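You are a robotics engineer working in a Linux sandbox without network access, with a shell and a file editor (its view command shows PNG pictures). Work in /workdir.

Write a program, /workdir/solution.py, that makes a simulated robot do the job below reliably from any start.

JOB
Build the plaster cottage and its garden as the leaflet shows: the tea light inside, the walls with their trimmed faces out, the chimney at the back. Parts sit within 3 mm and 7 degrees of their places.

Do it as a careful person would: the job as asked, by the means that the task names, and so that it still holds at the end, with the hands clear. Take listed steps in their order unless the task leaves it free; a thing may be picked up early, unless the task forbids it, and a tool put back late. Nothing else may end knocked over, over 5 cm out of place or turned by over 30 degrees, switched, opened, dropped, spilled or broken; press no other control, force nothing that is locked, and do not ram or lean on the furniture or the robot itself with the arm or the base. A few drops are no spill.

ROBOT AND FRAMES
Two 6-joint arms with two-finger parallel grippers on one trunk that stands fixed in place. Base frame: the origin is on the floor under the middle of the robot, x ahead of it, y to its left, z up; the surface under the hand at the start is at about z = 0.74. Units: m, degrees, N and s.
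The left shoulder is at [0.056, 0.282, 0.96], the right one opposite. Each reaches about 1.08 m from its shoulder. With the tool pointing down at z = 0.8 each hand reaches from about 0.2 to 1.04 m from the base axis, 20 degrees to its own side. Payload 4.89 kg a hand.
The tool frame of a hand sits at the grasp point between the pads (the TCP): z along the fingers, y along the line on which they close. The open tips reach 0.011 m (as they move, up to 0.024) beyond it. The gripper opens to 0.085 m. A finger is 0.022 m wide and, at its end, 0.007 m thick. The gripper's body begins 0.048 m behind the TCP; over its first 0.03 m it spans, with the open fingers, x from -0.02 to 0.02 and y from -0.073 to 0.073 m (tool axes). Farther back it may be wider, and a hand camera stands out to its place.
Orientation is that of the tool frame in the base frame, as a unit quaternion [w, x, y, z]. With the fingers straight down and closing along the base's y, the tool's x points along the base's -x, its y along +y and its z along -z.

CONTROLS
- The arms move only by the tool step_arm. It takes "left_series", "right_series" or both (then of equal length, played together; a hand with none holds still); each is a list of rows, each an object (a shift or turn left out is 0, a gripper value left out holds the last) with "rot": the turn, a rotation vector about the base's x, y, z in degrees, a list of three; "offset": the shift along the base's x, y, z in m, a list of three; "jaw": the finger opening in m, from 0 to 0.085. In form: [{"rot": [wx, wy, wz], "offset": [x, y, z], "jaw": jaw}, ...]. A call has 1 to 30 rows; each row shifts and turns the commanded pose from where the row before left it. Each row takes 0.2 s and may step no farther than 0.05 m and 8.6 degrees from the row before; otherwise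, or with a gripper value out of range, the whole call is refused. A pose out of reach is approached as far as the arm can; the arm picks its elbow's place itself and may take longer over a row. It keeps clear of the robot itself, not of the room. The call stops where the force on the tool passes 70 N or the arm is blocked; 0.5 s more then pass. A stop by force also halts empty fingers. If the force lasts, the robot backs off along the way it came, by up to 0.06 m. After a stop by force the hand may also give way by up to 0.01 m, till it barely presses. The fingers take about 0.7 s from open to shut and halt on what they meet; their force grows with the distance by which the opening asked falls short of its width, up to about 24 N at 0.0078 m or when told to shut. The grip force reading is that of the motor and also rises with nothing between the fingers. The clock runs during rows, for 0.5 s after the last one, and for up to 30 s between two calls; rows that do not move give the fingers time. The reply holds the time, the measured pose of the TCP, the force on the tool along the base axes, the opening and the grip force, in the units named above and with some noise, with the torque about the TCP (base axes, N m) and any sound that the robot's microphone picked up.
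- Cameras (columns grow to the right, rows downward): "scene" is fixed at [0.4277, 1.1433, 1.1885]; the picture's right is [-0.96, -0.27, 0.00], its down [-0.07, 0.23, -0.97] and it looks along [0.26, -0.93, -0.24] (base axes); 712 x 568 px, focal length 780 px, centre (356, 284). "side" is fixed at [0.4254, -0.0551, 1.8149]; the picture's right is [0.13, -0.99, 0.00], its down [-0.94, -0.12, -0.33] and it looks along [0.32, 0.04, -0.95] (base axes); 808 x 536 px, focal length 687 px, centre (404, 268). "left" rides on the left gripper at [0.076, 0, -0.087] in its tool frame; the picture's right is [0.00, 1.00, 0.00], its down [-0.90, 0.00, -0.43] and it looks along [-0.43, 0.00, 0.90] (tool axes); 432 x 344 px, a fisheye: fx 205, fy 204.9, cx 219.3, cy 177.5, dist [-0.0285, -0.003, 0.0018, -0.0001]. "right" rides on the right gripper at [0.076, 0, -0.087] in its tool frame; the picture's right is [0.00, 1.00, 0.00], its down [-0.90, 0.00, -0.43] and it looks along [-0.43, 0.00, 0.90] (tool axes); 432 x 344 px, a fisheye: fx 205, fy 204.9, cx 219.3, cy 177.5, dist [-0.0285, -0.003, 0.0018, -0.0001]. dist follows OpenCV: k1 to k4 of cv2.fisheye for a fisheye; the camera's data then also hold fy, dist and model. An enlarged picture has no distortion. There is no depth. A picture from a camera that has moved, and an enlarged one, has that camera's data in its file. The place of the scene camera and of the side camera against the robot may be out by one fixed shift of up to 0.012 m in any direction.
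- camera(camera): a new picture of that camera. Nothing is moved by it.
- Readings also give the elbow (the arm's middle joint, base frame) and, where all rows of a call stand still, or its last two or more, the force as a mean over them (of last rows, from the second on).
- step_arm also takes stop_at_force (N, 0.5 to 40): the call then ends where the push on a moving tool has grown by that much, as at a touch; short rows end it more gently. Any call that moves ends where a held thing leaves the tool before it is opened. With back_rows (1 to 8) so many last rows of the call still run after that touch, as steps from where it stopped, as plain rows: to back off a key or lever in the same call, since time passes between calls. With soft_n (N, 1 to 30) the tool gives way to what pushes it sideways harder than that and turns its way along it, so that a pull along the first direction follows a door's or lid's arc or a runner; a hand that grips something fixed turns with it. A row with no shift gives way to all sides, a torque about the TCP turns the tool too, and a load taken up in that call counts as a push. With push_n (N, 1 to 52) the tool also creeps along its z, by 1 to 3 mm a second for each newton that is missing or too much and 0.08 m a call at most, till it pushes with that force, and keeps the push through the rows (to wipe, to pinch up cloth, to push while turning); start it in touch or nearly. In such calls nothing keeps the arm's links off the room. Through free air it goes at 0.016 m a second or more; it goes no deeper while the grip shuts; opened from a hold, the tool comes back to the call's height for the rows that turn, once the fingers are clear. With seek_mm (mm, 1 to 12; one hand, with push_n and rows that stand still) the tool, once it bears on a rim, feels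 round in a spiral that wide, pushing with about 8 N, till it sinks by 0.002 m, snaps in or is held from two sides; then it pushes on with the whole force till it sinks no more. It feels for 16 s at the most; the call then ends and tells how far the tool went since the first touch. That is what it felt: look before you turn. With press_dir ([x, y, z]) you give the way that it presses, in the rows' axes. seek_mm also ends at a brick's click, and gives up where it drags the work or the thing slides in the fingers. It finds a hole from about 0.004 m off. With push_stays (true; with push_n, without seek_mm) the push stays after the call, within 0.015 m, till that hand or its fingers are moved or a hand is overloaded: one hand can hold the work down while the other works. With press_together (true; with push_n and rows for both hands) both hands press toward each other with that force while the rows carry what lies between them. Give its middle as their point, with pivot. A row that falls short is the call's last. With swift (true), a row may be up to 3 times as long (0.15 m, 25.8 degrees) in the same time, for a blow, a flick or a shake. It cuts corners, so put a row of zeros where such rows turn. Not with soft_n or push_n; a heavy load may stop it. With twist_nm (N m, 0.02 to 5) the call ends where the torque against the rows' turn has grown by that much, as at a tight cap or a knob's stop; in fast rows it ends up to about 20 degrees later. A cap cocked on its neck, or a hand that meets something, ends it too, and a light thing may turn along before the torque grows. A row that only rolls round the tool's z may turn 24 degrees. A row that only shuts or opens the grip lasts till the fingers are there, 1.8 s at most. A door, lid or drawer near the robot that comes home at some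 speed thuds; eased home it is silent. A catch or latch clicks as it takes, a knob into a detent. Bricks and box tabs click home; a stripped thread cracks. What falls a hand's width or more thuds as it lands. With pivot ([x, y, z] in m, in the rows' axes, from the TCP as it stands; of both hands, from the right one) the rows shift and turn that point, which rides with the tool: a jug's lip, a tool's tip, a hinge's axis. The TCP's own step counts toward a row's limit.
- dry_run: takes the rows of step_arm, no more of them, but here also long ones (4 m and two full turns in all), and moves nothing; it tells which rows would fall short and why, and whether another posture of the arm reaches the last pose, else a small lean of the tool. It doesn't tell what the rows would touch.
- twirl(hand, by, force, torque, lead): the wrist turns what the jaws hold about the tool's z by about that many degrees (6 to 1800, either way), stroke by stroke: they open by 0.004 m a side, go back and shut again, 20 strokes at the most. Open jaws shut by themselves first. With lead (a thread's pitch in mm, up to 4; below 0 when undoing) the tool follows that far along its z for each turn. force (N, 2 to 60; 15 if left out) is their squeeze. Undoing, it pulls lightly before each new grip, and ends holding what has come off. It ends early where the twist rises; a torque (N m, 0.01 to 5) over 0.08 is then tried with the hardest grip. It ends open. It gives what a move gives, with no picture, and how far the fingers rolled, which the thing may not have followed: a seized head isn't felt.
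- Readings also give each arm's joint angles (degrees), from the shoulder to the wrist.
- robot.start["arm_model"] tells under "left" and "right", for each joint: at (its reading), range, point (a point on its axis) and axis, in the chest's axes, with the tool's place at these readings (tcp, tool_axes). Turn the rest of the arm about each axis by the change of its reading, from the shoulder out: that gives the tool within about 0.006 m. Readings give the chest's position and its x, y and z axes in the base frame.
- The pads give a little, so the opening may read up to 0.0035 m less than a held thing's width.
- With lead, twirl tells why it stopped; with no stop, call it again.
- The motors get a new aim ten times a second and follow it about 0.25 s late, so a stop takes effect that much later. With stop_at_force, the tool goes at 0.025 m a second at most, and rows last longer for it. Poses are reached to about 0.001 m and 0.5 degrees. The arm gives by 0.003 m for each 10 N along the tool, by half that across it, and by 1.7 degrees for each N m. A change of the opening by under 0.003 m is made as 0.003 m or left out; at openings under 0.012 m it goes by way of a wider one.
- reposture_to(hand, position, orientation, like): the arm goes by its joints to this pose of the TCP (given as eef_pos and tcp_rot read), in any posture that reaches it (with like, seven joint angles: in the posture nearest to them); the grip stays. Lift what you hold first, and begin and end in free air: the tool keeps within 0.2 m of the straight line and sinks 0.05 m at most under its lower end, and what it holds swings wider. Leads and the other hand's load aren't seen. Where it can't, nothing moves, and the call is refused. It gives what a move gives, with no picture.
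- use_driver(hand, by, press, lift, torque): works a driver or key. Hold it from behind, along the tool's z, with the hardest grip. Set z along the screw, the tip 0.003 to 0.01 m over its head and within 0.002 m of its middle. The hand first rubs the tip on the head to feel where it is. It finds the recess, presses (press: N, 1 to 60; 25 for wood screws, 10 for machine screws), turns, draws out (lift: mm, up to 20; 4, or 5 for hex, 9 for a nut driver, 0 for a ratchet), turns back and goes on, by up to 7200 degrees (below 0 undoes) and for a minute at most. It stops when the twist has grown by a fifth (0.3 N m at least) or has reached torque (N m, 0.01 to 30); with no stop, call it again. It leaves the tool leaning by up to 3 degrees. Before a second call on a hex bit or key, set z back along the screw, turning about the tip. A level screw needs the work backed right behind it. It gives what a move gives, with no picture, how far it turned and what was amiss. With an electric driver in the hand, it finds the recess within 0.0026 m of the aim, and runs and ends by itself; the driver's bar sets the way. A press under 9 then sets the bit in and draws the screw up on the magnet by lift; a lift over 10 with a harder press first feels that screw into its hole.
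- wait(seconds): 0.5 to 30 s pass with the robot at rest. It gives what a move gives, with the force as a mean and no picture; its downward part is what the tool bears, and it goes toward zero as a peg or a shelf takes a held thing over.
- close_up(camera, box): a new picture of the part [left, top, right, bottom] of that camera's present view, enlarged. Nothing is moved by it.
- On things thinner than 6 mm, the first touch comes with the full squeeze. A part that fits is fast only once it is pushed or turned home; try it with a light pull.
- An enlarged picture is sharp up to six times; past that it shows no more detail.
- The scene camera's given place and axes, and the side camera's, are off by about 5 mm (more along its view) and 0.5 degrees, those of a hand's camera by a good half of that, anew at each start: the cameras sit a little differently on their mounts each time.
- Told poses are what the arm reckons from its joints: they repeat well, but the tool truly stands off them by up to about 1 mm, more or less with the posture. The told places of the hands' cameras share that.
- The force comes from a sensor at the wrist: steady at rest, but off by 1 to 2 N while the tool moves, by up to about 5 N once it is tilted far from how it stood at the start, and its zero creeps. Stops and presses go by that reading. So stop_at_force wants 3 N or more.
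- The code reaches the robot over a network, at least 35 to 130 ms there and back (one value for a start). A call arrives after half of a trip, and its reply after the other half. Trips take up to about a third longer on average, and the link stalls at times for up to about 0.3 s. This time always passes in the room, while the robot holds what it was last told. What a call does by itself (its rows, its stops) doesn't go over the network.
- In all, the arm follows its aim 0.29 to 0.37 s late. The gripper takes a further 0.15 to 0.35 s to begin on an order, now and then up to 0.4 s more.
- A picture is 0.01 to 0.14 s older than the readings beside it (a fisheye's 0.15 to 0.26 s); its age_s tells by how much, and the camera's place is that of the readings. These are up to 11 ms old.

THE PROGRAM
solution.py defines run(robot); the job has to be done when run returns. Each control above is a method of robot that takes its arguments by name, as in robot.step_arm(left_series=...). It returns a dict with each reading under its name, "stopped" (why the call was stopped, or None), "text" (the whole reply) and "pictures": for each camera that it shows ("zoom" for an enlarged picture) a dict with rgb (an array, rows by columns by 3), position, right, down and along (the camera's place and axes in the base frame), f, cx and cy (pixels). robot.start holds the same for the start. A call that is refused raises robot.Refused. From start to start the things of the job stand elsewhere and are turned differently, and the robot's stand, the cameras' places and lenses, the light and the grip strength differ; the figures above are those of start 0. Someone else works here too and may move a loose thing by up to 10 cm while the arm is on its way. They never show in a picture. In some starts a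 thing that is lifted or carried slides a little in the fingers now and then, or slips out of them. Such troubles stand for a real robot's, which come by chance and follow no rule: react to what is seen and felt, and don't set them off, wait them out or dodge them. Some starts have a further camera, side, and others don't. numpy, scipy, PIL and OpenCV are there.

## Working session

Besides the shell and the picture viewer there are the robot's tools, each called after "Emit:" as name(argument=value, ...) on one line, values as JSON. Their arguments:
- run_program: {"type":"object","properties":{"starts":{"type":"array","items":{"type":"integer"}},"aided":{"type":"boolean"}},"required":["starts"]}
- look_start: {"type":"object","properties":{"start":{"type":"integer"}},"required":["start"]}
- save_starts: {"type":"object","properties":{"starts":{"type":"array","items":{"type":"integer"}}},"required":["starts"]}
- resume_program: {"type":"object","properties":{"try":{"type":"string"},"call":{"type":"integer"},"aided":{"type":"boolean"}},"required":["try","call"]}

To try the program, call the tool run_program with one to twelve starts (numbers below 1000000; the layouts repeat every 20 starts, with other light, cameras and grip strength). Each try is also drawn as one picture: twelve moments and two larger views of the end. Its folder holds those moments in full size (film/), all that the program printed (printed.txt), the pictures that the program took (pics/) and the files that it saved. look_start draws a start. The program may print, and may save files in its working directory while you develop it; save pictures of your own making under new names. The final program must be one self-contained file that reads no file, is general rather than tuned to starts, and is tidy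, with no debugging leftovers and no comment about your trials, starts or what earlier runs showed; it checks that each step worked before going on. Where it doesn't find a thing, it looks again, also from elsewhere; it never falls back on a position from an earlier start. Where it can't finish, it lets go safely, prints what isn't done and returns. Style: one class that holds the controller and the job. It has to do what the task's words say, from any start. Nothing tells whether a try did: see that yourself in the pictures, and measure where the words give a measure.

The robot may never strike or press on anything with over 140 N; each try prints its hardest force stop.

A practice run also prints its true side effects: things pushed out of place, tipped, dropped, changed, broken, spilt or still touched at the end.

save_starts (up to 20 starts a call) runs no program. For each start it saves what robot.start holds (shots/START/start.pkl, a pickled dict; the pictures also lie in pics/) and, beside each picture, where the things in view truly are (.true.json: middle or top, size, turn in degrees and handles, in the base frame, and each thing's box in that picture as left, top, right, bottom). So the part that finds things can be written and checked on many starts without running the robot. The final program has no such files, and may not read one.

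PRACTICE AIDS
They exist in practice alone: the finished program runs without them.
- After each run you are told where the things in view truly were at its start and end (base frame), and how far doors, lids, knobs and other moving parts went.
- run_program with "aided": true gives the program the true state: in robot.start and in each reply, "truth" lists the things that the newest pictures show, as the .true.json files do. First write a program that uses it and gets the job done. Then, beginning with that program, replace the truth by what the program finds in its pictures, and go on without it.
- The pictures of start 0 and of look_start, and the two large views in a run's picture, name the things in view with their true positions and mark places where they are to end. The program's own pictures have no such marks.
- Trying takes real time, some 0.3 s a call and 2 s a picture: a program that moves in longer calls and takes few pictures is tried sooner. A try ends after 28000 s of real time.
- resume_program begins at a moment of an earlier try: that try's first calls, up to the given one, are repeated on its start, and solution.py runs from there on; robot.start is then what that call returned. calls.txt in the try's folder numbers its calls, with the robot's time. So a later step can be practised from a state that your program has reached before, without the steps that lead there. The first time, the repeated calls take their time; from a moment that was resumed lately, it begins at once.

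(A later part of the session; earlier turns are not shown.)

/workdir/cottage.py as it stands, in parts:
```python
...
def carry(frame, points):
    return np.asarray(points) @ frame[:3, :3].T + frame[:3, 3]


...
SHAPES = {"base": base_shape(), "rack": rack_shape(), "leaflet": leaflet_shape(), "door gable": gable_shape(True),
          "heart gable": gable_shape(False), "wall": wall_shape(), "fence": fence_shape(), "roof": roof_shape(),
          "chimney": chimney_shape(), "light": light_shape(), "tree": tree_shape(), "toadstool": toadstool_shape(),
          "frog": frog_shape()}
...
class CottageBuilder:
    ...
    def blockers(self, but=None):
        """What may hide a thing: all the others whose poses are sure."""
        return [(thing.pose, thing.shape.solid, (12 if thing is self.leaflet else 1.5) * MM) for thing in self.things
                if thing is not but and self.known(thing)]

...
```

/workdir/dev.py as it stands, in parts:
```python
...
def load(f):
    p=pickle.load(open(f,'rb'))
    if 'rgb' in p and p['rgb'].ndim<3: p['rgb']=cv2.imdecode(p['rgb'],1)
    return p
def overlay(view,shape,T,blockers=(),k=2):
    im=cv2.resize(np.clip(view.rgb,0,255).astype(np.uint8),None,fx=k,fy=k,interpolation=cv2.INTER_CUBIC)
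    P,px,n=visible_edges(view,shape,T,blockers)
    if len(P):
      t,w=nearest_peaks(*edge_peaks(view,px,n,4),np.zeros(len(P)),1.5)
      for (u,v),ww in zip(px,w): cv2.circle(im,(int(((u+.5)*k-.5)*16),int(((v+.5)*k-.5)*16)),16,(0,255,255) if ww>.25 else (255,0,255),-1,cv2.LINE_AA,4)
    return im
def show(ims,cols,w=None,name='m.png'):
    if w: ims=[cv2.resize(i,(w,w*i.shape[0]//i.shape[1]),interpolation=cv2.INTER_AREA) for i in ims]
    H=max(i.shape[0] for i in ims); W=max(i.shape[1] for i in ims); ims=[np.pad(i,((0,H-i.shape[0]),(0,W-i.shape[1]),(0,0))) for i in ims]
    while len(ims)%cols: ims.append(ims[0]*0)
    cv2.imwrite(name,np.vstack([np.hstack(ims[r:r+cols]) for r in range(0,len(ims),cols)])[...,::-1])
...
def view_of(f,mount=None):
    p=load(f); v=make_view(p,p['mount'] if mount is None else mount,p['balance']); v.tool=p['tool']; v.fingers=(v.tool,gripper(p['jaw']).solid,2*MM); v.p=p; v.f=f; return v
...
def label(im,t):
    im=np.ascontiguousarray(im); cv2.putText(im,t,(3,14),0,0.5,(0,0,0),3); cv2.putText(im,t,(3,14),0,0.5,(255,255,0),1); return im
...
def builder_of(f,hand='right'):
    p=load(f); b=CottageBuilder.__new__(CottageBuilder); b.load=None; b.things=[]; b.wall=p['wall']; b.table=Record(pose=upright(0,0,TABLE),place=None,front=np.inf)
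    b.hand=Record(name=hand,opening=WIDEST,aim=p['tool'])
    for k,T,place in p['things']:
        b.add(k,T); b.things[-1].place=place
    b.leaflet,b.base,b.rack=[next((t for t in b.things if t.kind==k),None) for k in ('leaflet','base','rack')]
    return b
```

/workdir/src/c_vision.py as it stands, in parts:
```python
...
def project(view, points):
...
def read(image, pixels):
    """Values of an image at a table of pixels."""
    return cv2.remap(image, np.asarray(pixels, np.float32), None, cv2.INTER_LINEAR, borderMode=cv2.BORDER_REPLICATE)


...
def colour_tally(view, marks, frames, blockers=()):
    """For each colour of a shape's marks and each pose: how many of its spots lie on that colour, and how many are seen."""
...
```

Emit:
run_program(starts=[120,121,122,123,124,125,126,127], aided=true)

```text
start 120: the program ran to its end; ended at 971 s after 543 calls; force stops 0; side effects: none; picture: runs/031_start120/film.png
truly, at the start (base frame, m): garden base middle [0.825, -0.091, 0.748], turned -87.0 degrees; door gable middle [0.822, 0.287, 0.797], turned -61.0 degrees; heart gable middle [0.875, 0.188, 0.797], turned -61.0 degrees; window wall middle [0.765, 0.256, 0.776], turned -61.0 degrees; picket fence middle [0.708, 0.224, 0.768], turned -61.0 degrees; window wall middle [0.818, 0.157, 0.776], turned -61.0 degrees; picket fence middle [0.761, 0.126, 0.768], turned -61.0 degrees; cottage roof middle [0.745, -0.31, 0.78], turned -84.0 degrees; chimney middle [0.971, -0.479, 0.754], turned 64.0 degrees; battery tea light middle [0.667, 0.021, 0.758], turned -141.0 degrees; garden tree middle [0.65, -0.17, 0.772], turned 34.0 degrees; garden tree middle [0.671, -0.455, 0.772], turned -132.0 degrees; toadstool middle [0.626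, -0.246, 0.758], turned -36.0 degrees; pond frog middle [0.652, -0.059, 0.746], turned 97.0 degrees; panel rack middle [0.792, 0.206, 0.748], turned -61.0 degrees; gift bow cast middle [0.727, 0.471, 0.746], turned -75.0 degrees
truly, at the end (base frame, m): garden base middle [0.824, -0.091, 0.748], turned -88.0 degrees; door gable middle [0.812, -0.091, 0.797], turned -88.0 degrees; heart gable middle [0.893, -0.088, 0.797], turned 92.0 degrees; window wall middle [0.851, -0.055, 0.776], turned -177.0 degrees; picket fence middle [0.757, -0.146, 0.768], turned -87.0 degrees; window wall middle [0.854, -0.125, 0.776], turned 3.0 degrees; picket fence middle [0.752, -0.042, 0.768], turned -87.0 degrees; cottage roof middle [0.853, -0.09, 0.834], turned -88.0 degrees; chimney middle [0.887, -0.088, 0.879], turned 92.0 degrees; battery tea light middle [0.852, -0.089, 0.765], turned -147.0 degrees; garden tree middle [0.872, -0.002, 0.78], turned 81.0 degrees; garden tree middle [0.88, -0.174, 0.78], turned -28.0 degrees; toadstool middle [0.798, -0.012, 0.766], turned 146.0 degrees; pond frog middle [0.809, -0.171, 0.758], turned -90.0 degrees
tea light: INJECTED
left wall: INJECTED
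left tree: INJECTED
toadstool: INJECTED
The cottage and its garden are built.

start 121: the program ran to its end; ended at 604 s after 347 calls; force stops 0; side effects: none; picture: runs/031_start121/film.png
truly, at the start (base frame, m): garden base middle [0.868, -0.186, 0.748], turned 96.0 degrees; door gable middle [0.892, 0.119, 0.797], turned -95.0 degrees; heart gable middle [0.882, 0.007, 0.797], turned -95.0 degrees; window wall middle [0.827, 0.124, 0.776], turned -95.0 degrees; picket fence middle [0.762, 0.13, 0.768], turned -95.0 degrees; window wall middle [0.817, 0.013, 0.776], turned -95.0 degrees; picket fence middle [0.752, 0.019, 0.768], turned -95.0 degrees; cottage roof middle [0.876, -0.421, 0.78], turned 4.0 degrees; chimney middle [0.946, -0.525, 0.754], turned -87.0 degrees; battery tea light middle [0.712, -0.134, 0.758], turned -131.0 degrees; garden tree middle [0.734, -0.359, 0.772], turned -173.0 degrees; garden tree middle [0.763, -0.523, 0.772], turned 166.0 degrees; toadstool middle [0.682, -0.063, 0.758], turned -173.0 degrees; pond frog middle [0.725, -0.292, 0.746], turned 75.0 degrees; gift bow cast middle [0.727, 0.371, 0.746], turned -75.0 degrees; gift heart cast middle [0.811, 0.373, 0.746], turned -50.0 degrees
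truly, at the end (base frame, m): garden base middle [0.868, -0.186, 0.748], turned 96.0 degrees; door gable middle [0.897, -0.183, 0.797], turned 96.0 degrees; heart gable middle [0.798, -0.194, 0.798], turned -85.0 degrees; window wall middle [0.829, 0.124, 0.776], turned -95.0 degrees; picket fence middle [0.764, 0.13, 0.768], turned -95.0 degrees; window wall middle [0.85, -0.223, 0.782], turned 6.0 degrees; picket fence middle [0.755, 0.018, 0.768], turned -95.0 degrees; cottage roof middle [0.876, -0.421, 0.78], turned 4.0 degrees; chimney middle [0.946, -0.525, 0.754], turned -87.0 degrees; battery tea light middle [0.84, -0.189, 0.766], turned -140.0 degrees; garden tree middle [0.734, -0.359, 0.772], turned -173.0 degrees; garden tree middle [0.763, -0.523, 0.772], turned 166.0 degrees; toadstool middle [0.682, -0.063, 0.758], turned -173.0 degrees; pond frog middle [0.725, -0.292, 0.746], turned 75.0 degrees
back gable: INJECTED
left wall: INJECTED
left wall: the wall isn't where it was
left wall: the wall isn't where it was
left wall: the wall isn't where it was
left wall: the wall isn't where it was
left wall: the wall isn't where it was
left wall: the wall isn't where it was
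Not done: left wall, right wall, roof, chimney, left tree, right tree, frog, toadstool, left fence, right fence

start 122: the program ran to its end; ended at 1250 s after 678 calls; force stops 0; side effects: none; picture: runs/031_start122/film.png
truly, at the start (base frame, m): garden base middle [0.756, -0.179, 0.748], turned -76.0 degrees; door gable middle [0.722, 0.157, 0.797], turned -80.0 degrees; heart gable middle [0.741, 0.047, 0.797], turned -80.0 degrees; window wall middle [0.658, 0.146, 0.776], turned -80.0 degrees; picket fence middle [0.594, 0.134, 0.768], turned -80.0 degrees; window wall middle [0.677, 0.036, 0.776], turned -80.0 degrees; picket fence middle [0.613, 0.024, 0.768], turned -80.0 degrees; cottage roof middle [0.687, -0.58, 0.78], turned 108.0 degrees; chimney middle [0.82, -0.483, 0.754], turned 11.0 degrees; battery tea light middle [0.595, -0.108, 0.758], turned -57.0 degrees; garden tree middle [0.886, -0.52, 0.772], turned 88.0 degrees; garden tree middle [0.939, -0.514, 0.772], turned 77.0 degrees; toadstool middle [0.893, -0.449, 0.758], turned -104.0 degrees; pond frog middle [0.598, -0.22, 0.746], turned -32.0 degrees; panel rack middle [0.668, 0.091, 0.748], turned -80.0 degrees; gift bow cast middle [0.677, 0.371, 0.746], turned -75.0 degrees
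truly, at the end (base frame, m): garden base middle [0.756, -0.179, 0.748], turned -76.0 degrees; door gable middle [0.743, -0.182, 0.798], turned -76.0 degrees; heart gable middle [0.823, -0.163, 0.798], turned 105.0 degrees; window wall middle [0.774, -0.139, 0.776], turned -165.0 degrees; picket fence middle [0.675, -0.146, 0.768], turned -76.0 degrees; window wall middle [0.791, -0.207, 0.776], turned 15.0 degrees; picket fence middle [0.643, -0.115, 0.76], turned 94.0 degrees; cottage roof middle [0.783, -0.173, 0.835], turned -77.0 degrees; chimney middle [0.816, -0.166, 0.879], turned 103.0 degrees; battery tea light middle [0.783, -0.173, 0.765], turned -58.0 degrees; garden tree middle [0.785, -0.084, 0.78], turned 40.0 degrees; garden tree middle [0.827, -0.251, 0.78], turned -178.0 degrees; toadstool middle [0.715, -0.108, 0.766], turned 58.0 degrees; pond frog middle [0.756, -0.259, 0.758], turned -78.0 degrees; mini sanding block middle [0.61, 0.59, 0.748], turned -78.0 degrees
chimney: INJECTED
frog: INJECTED
toadstool: the toadstool isn't where it was
toadstool: INJECTED
right fence: INJECTED
right fence: no fence can be reached
right fence: no fence can be reached
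right fence: no fence can be reached
right fence: no fence can be reached
right fence: no fence can be reached
right fence: no fence can be reached
Not done: right fence

start 123: the program ran to its end; ended at 1094 s after 629 calls; force stops 0; side effects: none; picture: runs/031_start123/film.png
truly, at the start (base frame, m): garden base middle [0.764, -0.179, 0.748], turned 89.0 degrees; door gable middle [0.74, 0.182, 0.797], turned -108.0 degrees; heart gable middle [0.706, 0.075, 0.797], turned -108.0 degrees; window wall middle [0.678, 0.202, 0.776], turned -108.0 degrees; picket fence middle [0.616, 0.222, 0.768], turned -108.0 degrees; window wall middle [0.644, 0.096, 0.776], turned -108.0 degrees; picket fence middle [0.582, 0.116, 0.768], turned -108.0 degrees; cottage roof middle [0.778, -0.434, 0.78], turned -62.0 degrees; chimney middle [0.947, -0.576, 0.754], turned 87.0 degrees; battery tea light middle [0.584, -0.174, 0.758], turned 173.0 degrees; garden tree middle [0.584, -0.436, 0.772], turned -5.0 degrees; garden tree middle [0.658, -0.544, 0.772], turned 121.0 degrees; toadstool middle [0.54, -0.38, 0.758], turned -143.0 degrees; pond frog middle [0.626, -0.043, 0.746], turned 62.0 degrees; panel rack middle [0.661, 0.149, 0.748], turned -108.0 degrees
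truly, at the end (base frame, m): garden base middle [0.764, -0.179, 0.748], turned 87.0 degrees; door gable middle [0.776, -0.179, 0.797], turned 87.0 degrees; heart gable middle [0.696, -0.175, 0.797], turned -94.0 degrees; window wall middle [0.738, -0.143, 0.776], turned 177.0 degrees; picket fence middle [0.836, -0.131, 0.768], turned 86.0 degrees; window wall middle [0.734, -0.213, 0.776], turned -3.0 degrees; picket fence middle [0.831, -0.236, 0.768], turned 86.0 degrees; cottage roof middle [0.737, -0.177, 0.835], turned 87.0 degrees; chimney middle [0.702, -0.175, 0.879], turned 87.0 degrees; battery tea light middle [0.735, -0.178, 0.765], turned 176.0 degrees; garden tree middle [0.708, -0.262, 0.78], turned 81.0 degrees; garden tree middle [0.717, -0.09, 0.78], turned 72.0 degrees; toadstool middle [0.782, -0.26, 0.766], turned -41.0 degrees; pond frog middle [0.788, -0.102, 0.758], turned 85.0 degrees; mini sanding block middle [0.56, 0.64, 0.748], turned -78.0 degrees; gift butterfly cast middle [0.627, 0.51, 0.746], turned -110.0 degrees
tea light: the light isn't where it was
tea light: INJECTED
back gable: INJECTED
back gable: the heart gable isn't where it was
left wall: INJECTED
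right wall: INJECTED
The cottage and its garden are built.

start 124: the program ran to its end; ended at 841 s after 501 calls; force stops 0; side effects: none; picture: runs/031_start124/film.png
truly, at the start (base frame, m): garden base middle [0.836, -0.141, 0.748], turned -93.0 degrees; door gable middle [0.879, 0.207, 0.797], turned -105.0 degrees; heart gable middle [0.849, 0.099, 0.797], turned -105.0 degrees; window wall middle [0.816, 0.224, 0.776], turned -105.0 degrees; picket fence middle [0.753, 0.242, 0.768], turned -105.0 degrees; window wall middle [0.786, 0.116, 0.776], turned -105.0 degrees; picket fence middle [0.724, 0.134, 0.768], turned -105.0 degrees; cottage roof middle [0.749, -0.543, 0.78], turned 109.0 degrees; chimney middle [0.869, -0.319, 0.754], turned -176.0 degrees; battery tea light middle [0.651, 0.068, 0.758], turned -4.0 degrees; garden tree middle [0.68, -0.043, 0.772], turned -15.0 degrees; garden tree middle [0.811, -0.336, 0.772], turned 23.0 degrees; toadstool middle [0.68, -0.301, 0.758], turned -163.0 degrees; pond frog middle [0.856, -0.403, 0.746], turned 93.0 degrees; panel rack middle [0.801, 0.17, 0.748], turned -105.0 degrees; gift bow cast middle [0.677, 0.421, 0.746], turned -75.0 degrees
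truly, at the end (base frame, m): garden base middle [0.836, -0.141, 0.748], turned -93.0 degrees; door gable middle [0.824, -0.14, 0.797], turned -93.0 degrees; heart gable middle [0.904, -0.143, 0.797], turned 87.0 degrees; window wall middle [0.862, -0.177, 0.776], turned -3.0 degrees; picket fence middle [0.764, -0.19, 0.768], turned -93.0 degrees; window wall middle [0.866, -0.107, 0.776], turned 177.0 degrees; picket fence middle [0.769, -0.085, 0.768], turned -93.0 degrees; cottage roof middle [0.864, -0.142, 0.834], turned -93.0 degrees; chimney middle [0.898, -0.143, 0.878], turned 177.0 degrees; battery tea light middle [0.864, -0.142, 0.765], turned -21.0 degrees; garden tree middle [0.892, -0.057, 0.78], turned 27.0 degrees; garden tree middle [0.885, -0.229, 0.78], turned 95.0 degrees; toadstool middle [0.818, -0.059, 0.766], turned 105.0 degrees; pond frog middle [0.814, -0.217, 0.758], turned -95.0 degrees; mini sanding block middle [0.61, 0.64, 0.748], turned -78.0 degrees
tea light: INJECTED
back gable: INJECTED
right wall: INJECTED
left fence: INJECTED
The cottage and its garden are built.

start 125: the program ran to its end; ended at 918 s after 492 calls; force stops 0; side effects: none; picture: runs/031_start125/film.png
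truly, at the start (base frame, m): garden base middle [0.875, -0.189, 0.748], turned -93.0 degrees; door gable middle [0.826, 0.137, 0.797], turned -84.0 degrees; heart gable middle [0.837, 0.025, 0.797], turned -84.0 degrees; window wall middle [0.761, 0.13, 0.776], turned -84.0 degrees; picket fence middle [0.696, 0.123, 0.768], turned -84.0 degrees; window wall middle [0.773, 0.018, 0.776], turned -84.0 degrees; picket fence middle [0.708, 0.011, 0.768], turned -84.0 degrees; cottage roof middle [0.829, -0.416, 0.78], turned 35.0 degrees; chimney middle [1.014, -0.517, 0.754], turned -43.0 degrees; battery tea light middle [0.735, -0.226, 0.758], turned -119.0 degrees; garden tree middle [0.863, -0.618, 0.772], turned -65.0 degrees; garden tree middle [0.613, -0.345, 0.772], turned -149.0 degrees; toadstool middle [0.676, -0.365, 0.758], turned -84.0 degrees; pond frog middle [0.646, -0.453, 0.746], turned 68.0 degrees; panel rack middle [0.767, 0.074, 0.748], turned -84.0 degrees; gift bow cast middle [0.727, 0.371, 0.746], turned -75.0 degrees
truly, at the end (base frame, m): garden base middle [0.875, -0.189, 0.748], turned -93.0 degrees; door gable middle [0.863, -0.188, 0.798], turned -93.0 degrees; heart gable middle [0.943, -0.192, 0.797], turned 87.0 degrees; window wall middle [0.905, -0.155, 0.776], turned 177.0 degrees; picket fence middle [0.697, 0.123, 0.768], turned -84.0 degrees; window wall middle [0.828, -0.004, 0.761], turned 144.0 degrees; picket fence middle [0.709, 0.011, 0.768], turned -84.0 degrees; cottage roof middle [0.829, -0.416, 0.78], turned 35.0 degrees; chimney middle [1.014, -0.517, 0.754], turned -43.0 degrees; battery tea light middle [0.904, -0.191, 0.766], turned -107.0 degrees; garden tree middle [0.863, -0.618, 0.772], turned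 -65.0 degrees; garden tree middle [0.613, -0.345, 0.772], turned -149.0 degrees; toadstool middle [0.676, -0.365, 0.758], turned -84.0 degrees; pond frog middle [0.646, -0.453, 0.746], turned 68.0 degrees
front gable: INJECTED
left wall: INJECTED
right wall: the wall isn't where it was
right wall: the wall isn't where it was
right wall: the wall isn't where it was
right wall: the wall isn't where it was
right wall: the wall isn't where it was
right wall: the wall isn't where it was
right wall: the wall isn't where it was
Not done: right wall, roof, chimney, left tree, right tree, frog, toadstool, left fence, right fence

start 126: the program ran to its end; ended at 1020 s after 576 calls; force stops 0; side effects: none; picture: runs/031_start126/film.png
truly, at the start (base frame, m): garden base middle [0.725, -0.013, 0.748], turned -2.0 degrees; door gable middle [0.86, 0.31, 0.797], turned -96.0 degrees; heart gable middle [0.848, 0.199, 0.797], turned -96.0 degrees; window wall middle [0.795, 0.317, 0.776], turned -96.0 degrees; picket fence middle [0.73, 0.324, 0.768], turned -96.0 degrees; window wall middle [0.783, 0.206, 0.776], turned -96.0 degrees; picket fence middle [0.718, 0.213, 0.768], turned -96.0 degrees; cottage roof middle [0.717, -0.272, 0.78], turned -132.0 degrees; chimney middle [0.805, -0.154, 0.754], turned 63.0 degrees; battery tea light middle [0.564, 0.094, 0.758], turned 42.0 degrees; garden tree middle [0.536, -0.331, 0.772], turned 139.0 degrees; garden tree middle [0.592, -0.482, 0.772], turned 83.0 degrees; toadstool middle [0.608, 0.19, 0.758], turned -73.0 degrees; pond frog middle [0.574, -0.154, 0.746], turned 106.0 degrees; gift bow cast middle [0.627, 0.521, 0.746], turned -75.0 degrees; gift heart cast middle [0.711,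 0.523, 0.746], turned -50.0 degrees
truly, at the end (base frame, m): garden base middle [0.724, -0.013, 0.748], turned -2.0 degrees; door gable middle [0.724, -0.025, 0.797], turned -2.0 degrees; heart gable middle [0.726, 0.055, 0.797], turned 178.0 degrees; window wall middle [0.69, 0.017, 0.776], turned -92.0 degrees; picket fence middle [0.774, -0.085, 0.768], turned -2.0 degrees; window wall middle [0.76, 0.013, 0.776], turned 88.0 degrees; picket fence middle [0.67, -0.081, 0.768], turned -2.0 degrees; cottage roof middle [0.725, 0.016, 0.835], turned -2.0 degrees; chimney middle [0.726, 0.05, 0.879], turned 88.0 degrees; battery tea light middle [0.725, 0.015, 0.765], turned 40.0 degrees; garden tree middle [0.64, 0.042, 0.78], turned 134.0 degrees; garden tree middle [0.811, 0.036, 0.78], turned 127.0 degrees; toadstool middle [0.643, -0.031, 0.766], turned -119.0 degrees; pond frog middle [0.802, -0.033, 0.758], turned -4.0 degrees; gift bow cast middle [0.627, 0.521, 0.746], turned -75.0 degrees; gift butterfly cast middle [0.627, 0.61, 0.746], turned -110.0 degrees
left wall: INJECTED
right wall: INJECTED
chimney: the chimney isn't where it was
left fence: INJECTED
right fence: INJECTED
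The cottage and its garden are built.

start 127: the program ran to its end; ended at 866 s after 526 calls; force stops 0; side effects: none; picture: runs/031_start127/film.png
truly, at the start (base frame, m): garden base middle [0.794, -0.128, 0.748], turned -83.0 degrees; door gable middle [0.863, 0.281, 0.797], turned -86.0 degrees; heart gable middle [0.871, 0.17, 0.797], turned -86.0 degrees; window wall middle [0.799, 0.277, 0.776], turned -86.0 degrees; picket fence middle [0.734, 0.272, 0.768], turned -86.0 degrees; window wall middle [0.806, 0.165, 0.776], turned -86.0 degrees; picket fence middle [0.742, 0.16, 0.768], turned -86.0 degrees; cottage roof middle [0.836, -0.545, 0.78], turned 93.0 degrees; chimney middle [0.857, -0.397, 0.754], turned 24.0 degrees; battery tea light middle [0.573, 0.051, 0.758], turned -57.0 degrees; garden tree middle [0.85, -0.286, 0.772], turned 87.0 degrees; garden tree middle [0.724, -0.425, 0.772], turned 149.0 degrees; toadstool middle [0.652, -0.098, 0.758], turned 113.0 degrees; pond frog middle [0.646, -0.341, 0.746], turned -159.0 degrees; gift bow cast middle [0.677, 0.471, 0.746], turned -75.0 degrees; panel rack middle [0.803, 0.221, 0.748], turned -86.0 degrees
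truly, at the end (base frame, m): garden base middle [0.793, -0.128, 0.748], turned -83.0 degrees; door gable middle [0.781, -0.13, 0.797], turned -82.0 degrees; heart gable middle [0.861, -0.12, 0.797], turned 98.0 degrees; window wall middle [0.816, -0.091, 0.776], turned -173.0 degrees; picket fence middle [0.731, -0.189, 0.768], turned -82.0 degrees; window wall middle [0.826, -0.159, 0.776], turned 7.0 degrees; picket fence middle [0.717, -0.086, 0.768], turned -83.0 degrees; cottage roof middle [0.82, -0.125, 0.835], turned -83.0 degrees; chimney middle [0.853, -0.121, 0.879], turned 7.0 degrees; battery tea light middle [0.821, -0.125, 0.765], turned -79.0 degrees; garden tree middle [0.856, -0.207, 0.78], turned 167.0 degrees; garden tree middle [0.833, -0.037, 0.78], turned 97.0 degrees; toadstool middle [0.761, -0.052, 0.766], turned -69.0 degrees; pond frog middle [0.784, -0.208, 0.758], turned -85.0 degrees
back gable: INJECTED
left wall: INJECTED
right tree: INJECTED
toadstool: INJECTED
The cottage and its garden are built.
```

```bash
cd /workdir && f() { awk -v a="$2" 'index($0,a){p=1} p' runs/031_start$1/log.txt | grep -v -E " line |squeeze|confirm (base|rack)  m|RECOVER|LOCATE" | cut -c1-165 | head -$3; }; f 121 "INJECT ('left wall" 48; echo; f 125 "INJECT ('left wall" 60 | tail -42
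```

```text
306s c186 r INJECT ('left wall', 0.0)
317s c193 r v55   in hand wall centre [  0.1 -17.8] foot 0.1 turn -0.1 true [  0.7  -1.  -21.8] tilt 2
319s c195 r v56   in hand wall centre [  0.3 -17.8] foot 0.1 turn 0.3 true [  1.4  -1.4 -21.6] tilt 1
325s c197 r   feel False load [ 0.2  0.3 28.  -0.1 -0.   0.1] [-1.1  0.7  1.9]
328s c199 r == PLAN left wall right  cost 0.1 [ -0.    0.   55.5  -0.    0.  180. ] w 10 at [ 723.3 -175.   739.7    0.     0.     0. ] cpu 0
330s c201 r v57 confirm wall  merit 0.39 share 0.66 n 254 d [-5.2 -1.3  0.5] err [-5.9  0.7 -0.1] yaw 0.5 tilt 0
330s c201 r == PLAN left wall right  cost 0.1 [ -0.    0.   55.5  -0.    0.  180. ] w 10 at [ 718.1 -176.3  739.7    0.     0.     0.5] cpu 0
332s c203 r v58 confirm wall  merit 0.39 share 0.65 n 254 d [-2.   0.1  0.1] err [-7.8  0.8 -0.1] yaw 0.6 tilt 0
334s c205 r v59 hover wall share 0.57 merit 0.34 n 175 [ 0.4  0.1 -0.3] err [-7.8  0.8 -0.1] yaw 0.6 tilt 0
337s c206 r   feel True  [ 0.   0.  -0.6  0.1  0.   0.1] [-0.7  0.6  0. ]
340s c209 r   gripped wall [ 7.8 -0.2  0. ] gap 10.0 18.3
345s c212 r v60   in hand wall centre [0. 0.] foot 0.0 turn -0.0 true [ 7.9 -0.1 -0.6] tilt 1
347s c213 r   TRUE-SLIDE wall [1.1 0.1 3.8] tilt 24 gap 10.0 z 0.810 rows 5
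347s c214 r v61   in hand wall centre [ -1.  -12.9] foot -2.4 turn 2.8 true [ 8.9 -0.2  3.8] tilt 24
358s c220 r   feel False load [ 0.2  0.4 22.9  0.   0.3 -0.1] [-0.8  0.   0.9]
365s c224 r v62 confirm wall FAIL merit 0.08 share 0.15 n 258 d [-0.3 -0.8  0.3] err [-3.9  0.4 -5.9] yaw 0.4 tilt 30
368s c226 r v63 confirm wall FAIL merit 0.11 share 0.25 n 258 d [-0.3 -0.7  0.1] err [-4.5 -1.4 -5.9] yaw 0.3 tilt 30
368s c226 r MISS wall inspect 1550
380s c234 r HUNT [64, 65, 66] wall merit 0.09 share 0.45 whole 0.52 tilt 1 [ 846.3 -221.7  746.7    0.2   -0.7    8.2] err [-4.   1.2 -7.1] yaw 2.2 tilt 30
393s c240 r HUNT [67, 68, 69] wall merit 0.18 share 0.55 whole 0.80 tilt 18 [ 786.1 -176.7  749.6    4.   -16.9  -84.5] err [-72.2  44.4  -5.6] yaw -90.5 tilt 30
407s c246 r HUNT [70, 71, 72] wall merit 0.16 share 0.54 whole 0.66 tilt 16 [ 956.9 -218.9  743.3    3.3  -15.2  -82.5] err [ 99.4   2.5 -11.6] yaw -88.5 tilt 30
421s c252 r HUNT [73, 74, 75] wall merit 0.19 share 0.61 whole 0.48 tilt 59 [849.8   2.1 742.2   4.4  48.9  85.4] err [  44.8 -124.1  -19.3] yaw -179.6 tilt 0
435s c258 r HUNT [76, 77, 78] wall merit 0.10 share 0.41 whole 1.00 tilt 28 [ 820.6 -422.5  751.4    5.   -26.3  -84.4] err [ -42.3 -202.    -5.7] yaw -90.4 tilt 30
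449s c264 r HUNT [79, 80, 81] wall merit 0.12 share 0.45 whole 0.43 tilt 90 [848.2   1.1 753.4   4.7  57.1  85.3] err [  47.3 -125.2  -22.8] yaw -179.7 tilt 0
463s c270 r HUNT [82, 83, 84] wall merit 0.18 share 0.55 whole 1.00 tilt 18 [ 590.2 -175.2  747.5   -7.   -16.    82.3] err [-267.6   51.3   -7.6] yaw 76.3 tilt 30
477s c276 r HUNT [85, 86, 87] wall merit 0.37 share 0.78 whole 0.99 tilt 30 [1058.7 -346.8  753.8    0.3  -29.   -85.5] err [ 194.5 -124.    -3.9] yaw -91.5 tilt 30
477s c276 r == PLAN left wall right relay cost 1.9 [ -0.    4.3  42.6   8.3  -0.  -90. ] w 68 at [1058.7 -346.8  753.8    0.3  -29.   -85.5] cpu 0
484s c278 r v88 confirm wall  merit 0.35 share 0.58 n 178 d [4.6 1.1 1.4] err [ 199.1 -123.3   -3.9] yaw -90.1 tilt 30
486s c280 r v89 hover wall share 0.29 merit 0.01 n 250 [-2.3  0.   0.6] err [ 199.1 -123.3   -3.9] yaw -90.1 tilt 30
486s c280 r MISS wall take 1627
498s c288 r HUNT [90, 91, 92] wall merit 0.35 share 0.77 whole 0.81 tilt 31 [1064.3 -346.   749.8    0.3  -29.2  -86.2] err [ 199.9 -123.1   -8. ] yaw -92.2 tilt 30
498s c288 r == PLAN left wall right relay cost 2.1 [ -0.    4.3  42.6   8.5  -0.  -90. ] w 68 at [1064.3 -346.   749.8    0.3  -29.2  -86.2] cpu 0
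505s c290 r v93 confirm wall FAIL merit 0.31 share 0.52 n 154 d [4.2 0.9 2.5] err [ 204.1 -122.9   -8. ] yaw -89.6 tilt 30
506s c292 r v94 confirm wall FAIL merit 0.01 share 0.48 n 154 d [0.6 0.4 2.2] err [ 200.6 -123.3   -8. ] yaw -90.0 tilt 30
506s c292 r MISS wall inspect 1550
517s c300 r HUNT [95, 96, 97] wall merit 0.36 share 0.78 whole 0.74 tilt 31 [1066.6 -346.6  746.6   -1.4  -29.9  -87.5] err [ 201.9 -123.   -11.4] yaw -93.5 tilt 30
517s c300 r == PLAN left wall right relay cost 2.2 [  0.    3.   43.4   3.3  -0.  -90. ] w 68 at [1066.6 -346.6  746.6   -1.4  -29.9  -87.5] cpu 0
525s c302 r v98 confirm wall  merit 0.37 share 0.62 n 132 d [4.9 1.  2.9] err [ 206.8 -122.8  -11.4] yaw -90.6 tilt 30
525s c302 r == PLAN left wall right relay cost 2.3 [  0.    3.   43.4   3.3  -0.  -90. ] w 68 at [1071.5 -345.7  746.6    0.1  -29.9  -84.6] cpu 0
526s c304 r v99 confirm wall  merit 0.37 share 0.62 n 132 d [ 0.6 -0.1  0. ] err [ 207.4 -122.9  -11.4] yaw -90.5 tilt 30
528s c306 r v100 hover wall share 0.19 merit 0.00 n 254 [ 1.1  0.  -0.4] err [ 207.4 -122.9  -11.4] yaw -90.5 tilt 30
528s c306 r MISS wall take 1627
540s c314 r HUNT [101, 102, 103] wall merit 0.35 share 0.79 whole 0.66 tilt 37 [1068.5 -326.9  743.9    4.   -34.5   96.8] err [ 201.5 -105.9  -15.7] yaw 90.8 tilt 3
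540s c314 r == PLAN left wall right relay cost 2.4 [ 0.  -4.4 43.  -9.3  0.  90. ] w 68 at [1068.5 -326.9  743.9    4.   -34.5   96.8] cpu 0
547s c316 r v104 confirm wall  merit 0.43 share 0.71 n 104 d [8.  1.4 1. ] err [ 209.5 -104.8  -15.7] yaw 91.7 tilt 30
547s c316 r == PLAN left wall right relay cost 2.5 [-0.  -4.4 43.  -9.3  0.  90. ] w 68 at [1076.4 -325.5  743.9    4.6  -34.4   97.7] cpu 0
549s c318 r v105 confirm wall  merit 0.42 share 0.70 n 104 d [ 2.3  0.3 -0. ] err [ 211.9 -104.5  -15.7] yaw 91.7 tilt 30
551s c320 r v106 hover wall share 0.39 merit 0.11 n 143 [1.1 2.3 0.3] err [ 211.9 -104.5  -15.7] yaw 91.7 tilt 30

491s c282 r v90   in hand wall centre [-0.  0.] foot -0.0 turn 0.0 true [-0.9  1.6  0.2] tilt 0
508s c287 r   feel False load [ 1.  -0.2  5.9 -0.1  0.1 -0.2] [-0.4  0.4 -0.1]
513s c291 r v91 confirm wall  merit 0.81 share 0.88 n 175 d [ 1.3 -0.  -0.1] err [ 1.6 -1.5  0.1] yaw -0.3 tilt 0
513s c291 r misfit 0.45 left wall [-1.3 -0.1  0.   0.   0.  -0.1]
513s c291 r == PLAN right wall right relay cost 2.1 [  0.    4.3  42.8  21.1  -0.  -90. ] w 68 at [690.8 131.3 743.6   5.3 -34.5 -82.6] cpu 0
517s c293 r v92 confirm wall FAIL merit 0.20 share 0.23 n 159 d [ 8.5  0.5 -1.2] err [-145.7  133.6    5. ] yaw 132.2 tilt 90
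518s c295 r v93 confirm wall FAIL merit 0.17 share 0.21 n 184 d [ 5.3  0.3 -1. ] err [-149.   133.3    5. ] yaw 132.4 tilt 90
518s c295 r MISS wall inspect 1550
534s c304 l HUNT [94, 95, 96] wall merit 0.17 share 0.46 whole 0.57 tilt 70 [761.2 141.7 750.7  -5.8  53.5  96.1] err [-40.5 148.6  -0.7] yaw -47.9 tilt 90
547s c310 l HUNT [97, 98, 99] wall merit 0.25 share 0.51 whole 0.68 tilt 37 [688.5 133.2 744.3   4.1 -34.  -83. ] err [-156.2  135.2    5.9] yaw 133.0 tilt 90
559s c316 l HUNT [100, 101, 102] wall merit 0.22 share 0.51 whole 0.64 tilt 22 [840.8 134.7 740.8  11.  -18.2 111.6] err [  3.8 133.3   5.9] yaw -32.4 tilt 90
575s c323 r HUNT [103, 104, 105] wall merit 0.19 share 0.45 whole 0.97 tilt 25 [681.8  41.6 751.7   1.  -24.5  95.8] err [-158.2   45.1   16.2] yaw -48.2 tilt 90
589s c329 r HUNT [106, 107, 108] wall merit 0.16 share 0.85 whole 0.61 tilt 90 [813.6 -27.  761.5 -46.3  33.7 144. ] err [ 2.1 -0.2  0.7] yaw -0.0 tilt 90
606s c336 l HUNT [109, 110, 111] wall merit 0.15 share 0.49 whole 1.00 tilt 22 [593.6 460.1 743.    4.7 -21.2 -89.4] err [-244.8  461.8    8.1] yaw 126.6 tilt 90
620s c342 l HUNT [112, 113, 114] wall merit 0.02 share 0.26 whole 1.00 tilt 14 [800.1 403.7 743.9   9.2 -10.  134.2] err [-32.8 403.2  10.2] yaw -9.8 tilt 90
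633s c348 l HUNT [115, 116, 117] wall merit 0.01 share 0.13 whole 1.00 tilt 22 [966.1 182.8 749.3   2.5 -21.3  95.4] err [127.7 185.5  14.4] yaw -48.6 tilt 90
652s c355 r HUNT [118, 119, 120] wall merit 0.15 share 0.50 whole 1.00 tilt 26 [ 990.4 -115.7  748.2    9.2  -23.2  -82. ] err [74.  34.7 -2.5] yaw 101.0 tilt 0
671s c362 l HUNT [121, 122, 123] wall merit 0.02 share 0.17 whole 0.91 tilt 6 [887.  434.6 748.4  -1.2  -5.5  87.4] err [ 56.3 439.1  15.5] yaw -56.6 tilt 90
688s c369 r HUNT [124, 125, 126] wall merit 0.09 share 0.40 whole 1.00 tilt 19 [ 589.1 -277.9  749.6    8.6  -16.6  101.7] err [-324.  -127.1    0.3] yaw -75.3 tilt 
701s c375 r HUNT [127, 128, 129] wall merit 0.18 share 0.54 whole 0.81 tilt 22 [ 790.8 -225.8  749.3    2.7  -21.7  -91.8] err [-124.9  -72.2   -0.7] yaw 91.2 tilt 0
714s c381 r HUNT [130, 131, 132] wall merit 0.27 share 0.67 whole 0.92 tilt 28 [1015.4 -363.9  750.2    2.1  -26.5   94. ] err [  97.4 -210.    -0.9] yaw -83.0 tilt 
728s c387 r HUNT [133, 134, 135] wall merit 0.07 share 0.50 whole 1.00 tilt 23 [ 593.3 -425.7  746.9   -1.7  -22.5  -91.5] err [-322.8 -269.9   -3.2] yaw 91.5 tilt 0
741s c393 r HUNT [136, 137, 138] wall merit 0.03 share 0.40 whole 0.57 tilt 6 [ 825.2 -482.4  746.2   -5.8   -1.9   28.9] err [ -80.7 -324.6   -1.8] yaw -148.1 tilt 
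753s c399 r HUNT [139, 140, 141] wall merit 0.35 share 0.76 whole 0.94 tilt 27 [1010.6 -338.2  749.6    6.8  -25.   -83.7] err [  93.3 -186.5   -1.3] yaw 99.3 tilt 0
753s c399 r == PLAN right wall right relay cost 1.3 [ -0.    1.8  43.3  10.5   0.  -90. ] w 68 at [1010.6 -338.2  749.6    6.8  -25.   -83.7] cpu 0
760s c401 r v142 confirm wall  merit 0.42 share 0.71 n 104 d [ 1.8  0.1 -0.8] err [  95.1 -186.3   -1.3] yaw 98.5 tilt 0
762s c403 r v143 hover wall share 0.37 merit 0.01 n 259 [-1.8 -0.1  1.7] err [  95.1 -186.3   -1.3] yaw 98.5 tilt 0
762s c403 r MISS wall take 1627
773s c411 r HUNT [144, 145, 146] wall merit 0.19 share 0.56 whole 1.00 tilt 27 [1000.8 -259.1  746.    -2.9  -25.6  -88.7] err [  83.2 -102.7   -4.8] yaw 94.3 tilt 0
786s c417 r HUNT [147, 148, 149] wall merit 0.30 share 0.71 whole 0.77 tilt 30 [1019.2 -362.4  746.1    1.3  -28.2  -86.9] err [ 100.3 -208.    -5.4] yaw 96.1 tilt 0
786s c417 r == PLAN right wall right relay cost 1.4 [  0.    2.5  43.2  13.4  -0.  -90. ] w 68 at [1019.2 -362.4  746.1    1.3  -28.2  -86.9] cpu 0
792s c419 r v150 confirm wall  merit 0.50 share 0.83 n 104 d [-0.3  0.1  0.5] err [ 100.1 -208.    -5.4] yaw 96.6 tilt 0
794s c421 r v151 hover wall share 0.36 merit 0.01 n 204 [-0.4 -0.1 -0.3] err [ 100.1 -208.    -5.4] yaw 96.6 tilt 0
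794s c421 r MISS wall take 1627
806s c429 r HUNT [152, 153, 154] wall merit 0.39 share 0.81 whole 0.72 tilt 33 [1021.  -368.4  743.5    0.7  -30.8  -86.4] err [ 100.8 -213.7   -8.8] yaw 96.6 tilt 0
806s c429 r == PLAN right wall right relay cost 1.6 [  0.    3.2  43.1  16.3   0.  -90. ] w 68 at [1021.  -368.4  743.5    0.7  -30.8  -86.4] cpu 0
814s c431 r v155 confirm wall  merit 0.52 share 0.86 n 104 d [ 3.1  0.1 -0.8] err [ 103.9 -213.4   -8.8] yaw 95.7 tilt 0
816s c433 r v156 hover wall share 0.53 merit 0.32 n 168 [-2.  -0.6 -0.4] err [ 103.9 -213.4   -8.8] yaw 95.7 tilt 0
819s c434 r   feel True  [ 0.3  0.4  0.4 -0.  -0.   0.1] [ 0.5 -0.4 -0.6]
824s c438 r MISS wall take 1635
836s c446 r HUNT [157, 158, 159] wall merit 0.41 share 0.84 whole 0.68 tilt 32 [1021.6 -369.7  742.4    0.8  -30.2  -86.9] err [ 101.8 -215.1   -9.7] yaw 96.1 tilt 0
836s c446 r == PLAN right wall right relay cost 1.6 [ -0.    3.   43.1  15.6  -0.  -90. ] w 68 at [1021.6 -369.7  742.4    0.8  -30.2  -86.9] cpu 0
```

```bash
cd /workdir && cat > hv.py <<'E'
# show hunts: hv.py run:first_view ...
from dev import *
ims=[]
for a in sys.argv[1:]:
    r,n=a.split(':'); kind,ns,T=pickle.load(open(f'runs/{r}/h{int(n):03d}.pkl','rb')); vs=[view_of(f'runs/{r}/v{k:03d}.pkl') for k in ns]; b=builder_of(vs[-1].f); sh=SHAPES[kind]
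    h,s=np.sum([colour_tally(v,sh.marks,[T],b.blockers()) for v in vs],axis=0); print(a,kind,{c:'%.0f/%.0f'%(x,y) for c,x,y in zip(sh.marks,h[:,0],s[:,0])})
    for v in (vs*3)[:3]:
        im=overlay(v,sh,T,b.blockers(),2); c=(project(v,carry(T,sh.middle))*2).astype(int); im=np.pad(im,((200,200),(200,200),(0,0)))[c[1]+40:c[1]+360,c[0]+40:c[0]+360]; ims.append(label(im,a[4:]))
        P=carry(T,sh.middle); print('   hsv',read(v.hsv,project(v,carry(T,sh.marks.get('cream',np.zeros((1,6)))[:,:3]))[None])[0].mean(0))
show(ims,6,260)
E
python3 hv.py 031_start125:106 031_start125:97 031_start121:64 031_start121:85; grep -n -A12 "INJECT ('right fence" runs/031_start122/log.txt | cut -c1-170
```

```text
031_start125:106 wall {'cream': '0/30', 'blue': '0/0', 'not blue': '36/36'}
   hsv [ 72.82   0.08 245.4 ]
   hsv [ 73.07   0.08 238.69]
   hsv [ 71.51   0.1  229.43]
031_start125:97 wall {'cream': '18/18', 'blue': '0/0', 'not blue': '24/24'}
   hsv [ 46.42   0.29 124.74]
   hsv [ 61.78   0.3  124.09]
   hsv [ 36.6    0.38 127.22]
031_start121:64 wall {'cream': '12/16', 'blue': '5/12', 'not blue': '6/6'}
   hsv [ 70.64   0.18 148.68]
   hsv [ 60.53   0.24 158.51]
   hsv [ 80.1    0.3  102.17]
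031_start121:85 wall {'cream': '0/0', 'blue': '0/0', 'not blue': '0/0'}
   hsv [186.32   0.08 124.83]
   hsv [159.56   0.07 112.88]
   hsv [182.21   0.11 126.53]
370:1081s c614 r INJECT ('right fence', 0.15)
371-1085s c617 r RECOVER NoneType: None
372-1086s c618 r MISS fence recover 1736
373-1088s c619 r LOCATE fence 0.625 -0.017
374-1090s c621 r v180 confirm rack  merit 0.82 share 0.83 n 543 d [-0.6  0.2  0. ] err [-0.4  0.   0. ] yaw 0.3 tilt 0
375-1097s c625 r HUNT [180, 181, 182] fence merit 0.15 share 0.40 whole 0.89 tilt 14 [ 651.4 -118.2  746.9   -0.2  -14.   -86.4] err [ 3.6 -3.1  5.9] yaw 179.6 tilt 180
376-1097s c625 r LOCATE fence 0.600 -0.050
377-1114s c631 r HUNT [183, 184, 185] fence merit 0.15 share 0.40 whole 0.81 tilt 17 [ 654.4 -116.5  742.8    0.1  -16.9   93.3] err [ 5.6 -1.6  1.6] yaw -0.7 tilt 180
378-1114s c631 r LOCATE fence 0.600 0.150
379-1128s c634 l v186 confirm rack  merit 0.90 share 0.91 n 555 d [ 2.2 -0.6  0.4] err [ 1.9 -0.5  0. ] yaw 0.7 tilt 0
380-1136s c638 l HUNT [186, 187, 188] fence merit 0.05 share 0.30 whole 0.79 tilt 21 [717.  171.7 748.    9.2 -18.1 -71.9] err [ 67.8 283.5   6.4] yaw -165.9 tilt 180
381-1136s c638 l LOCATE fence 0.800 -0.050
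382-1155s c645 r HUNT [189, 190, 191] fence merit 0.20 share 0.45 whole 1.00 tilt 26 [915.5 -31.  757.2  -2.1 -24.7  84.7] err [232.1 115.7   6.9] yaw 160.7 tilt 0
```

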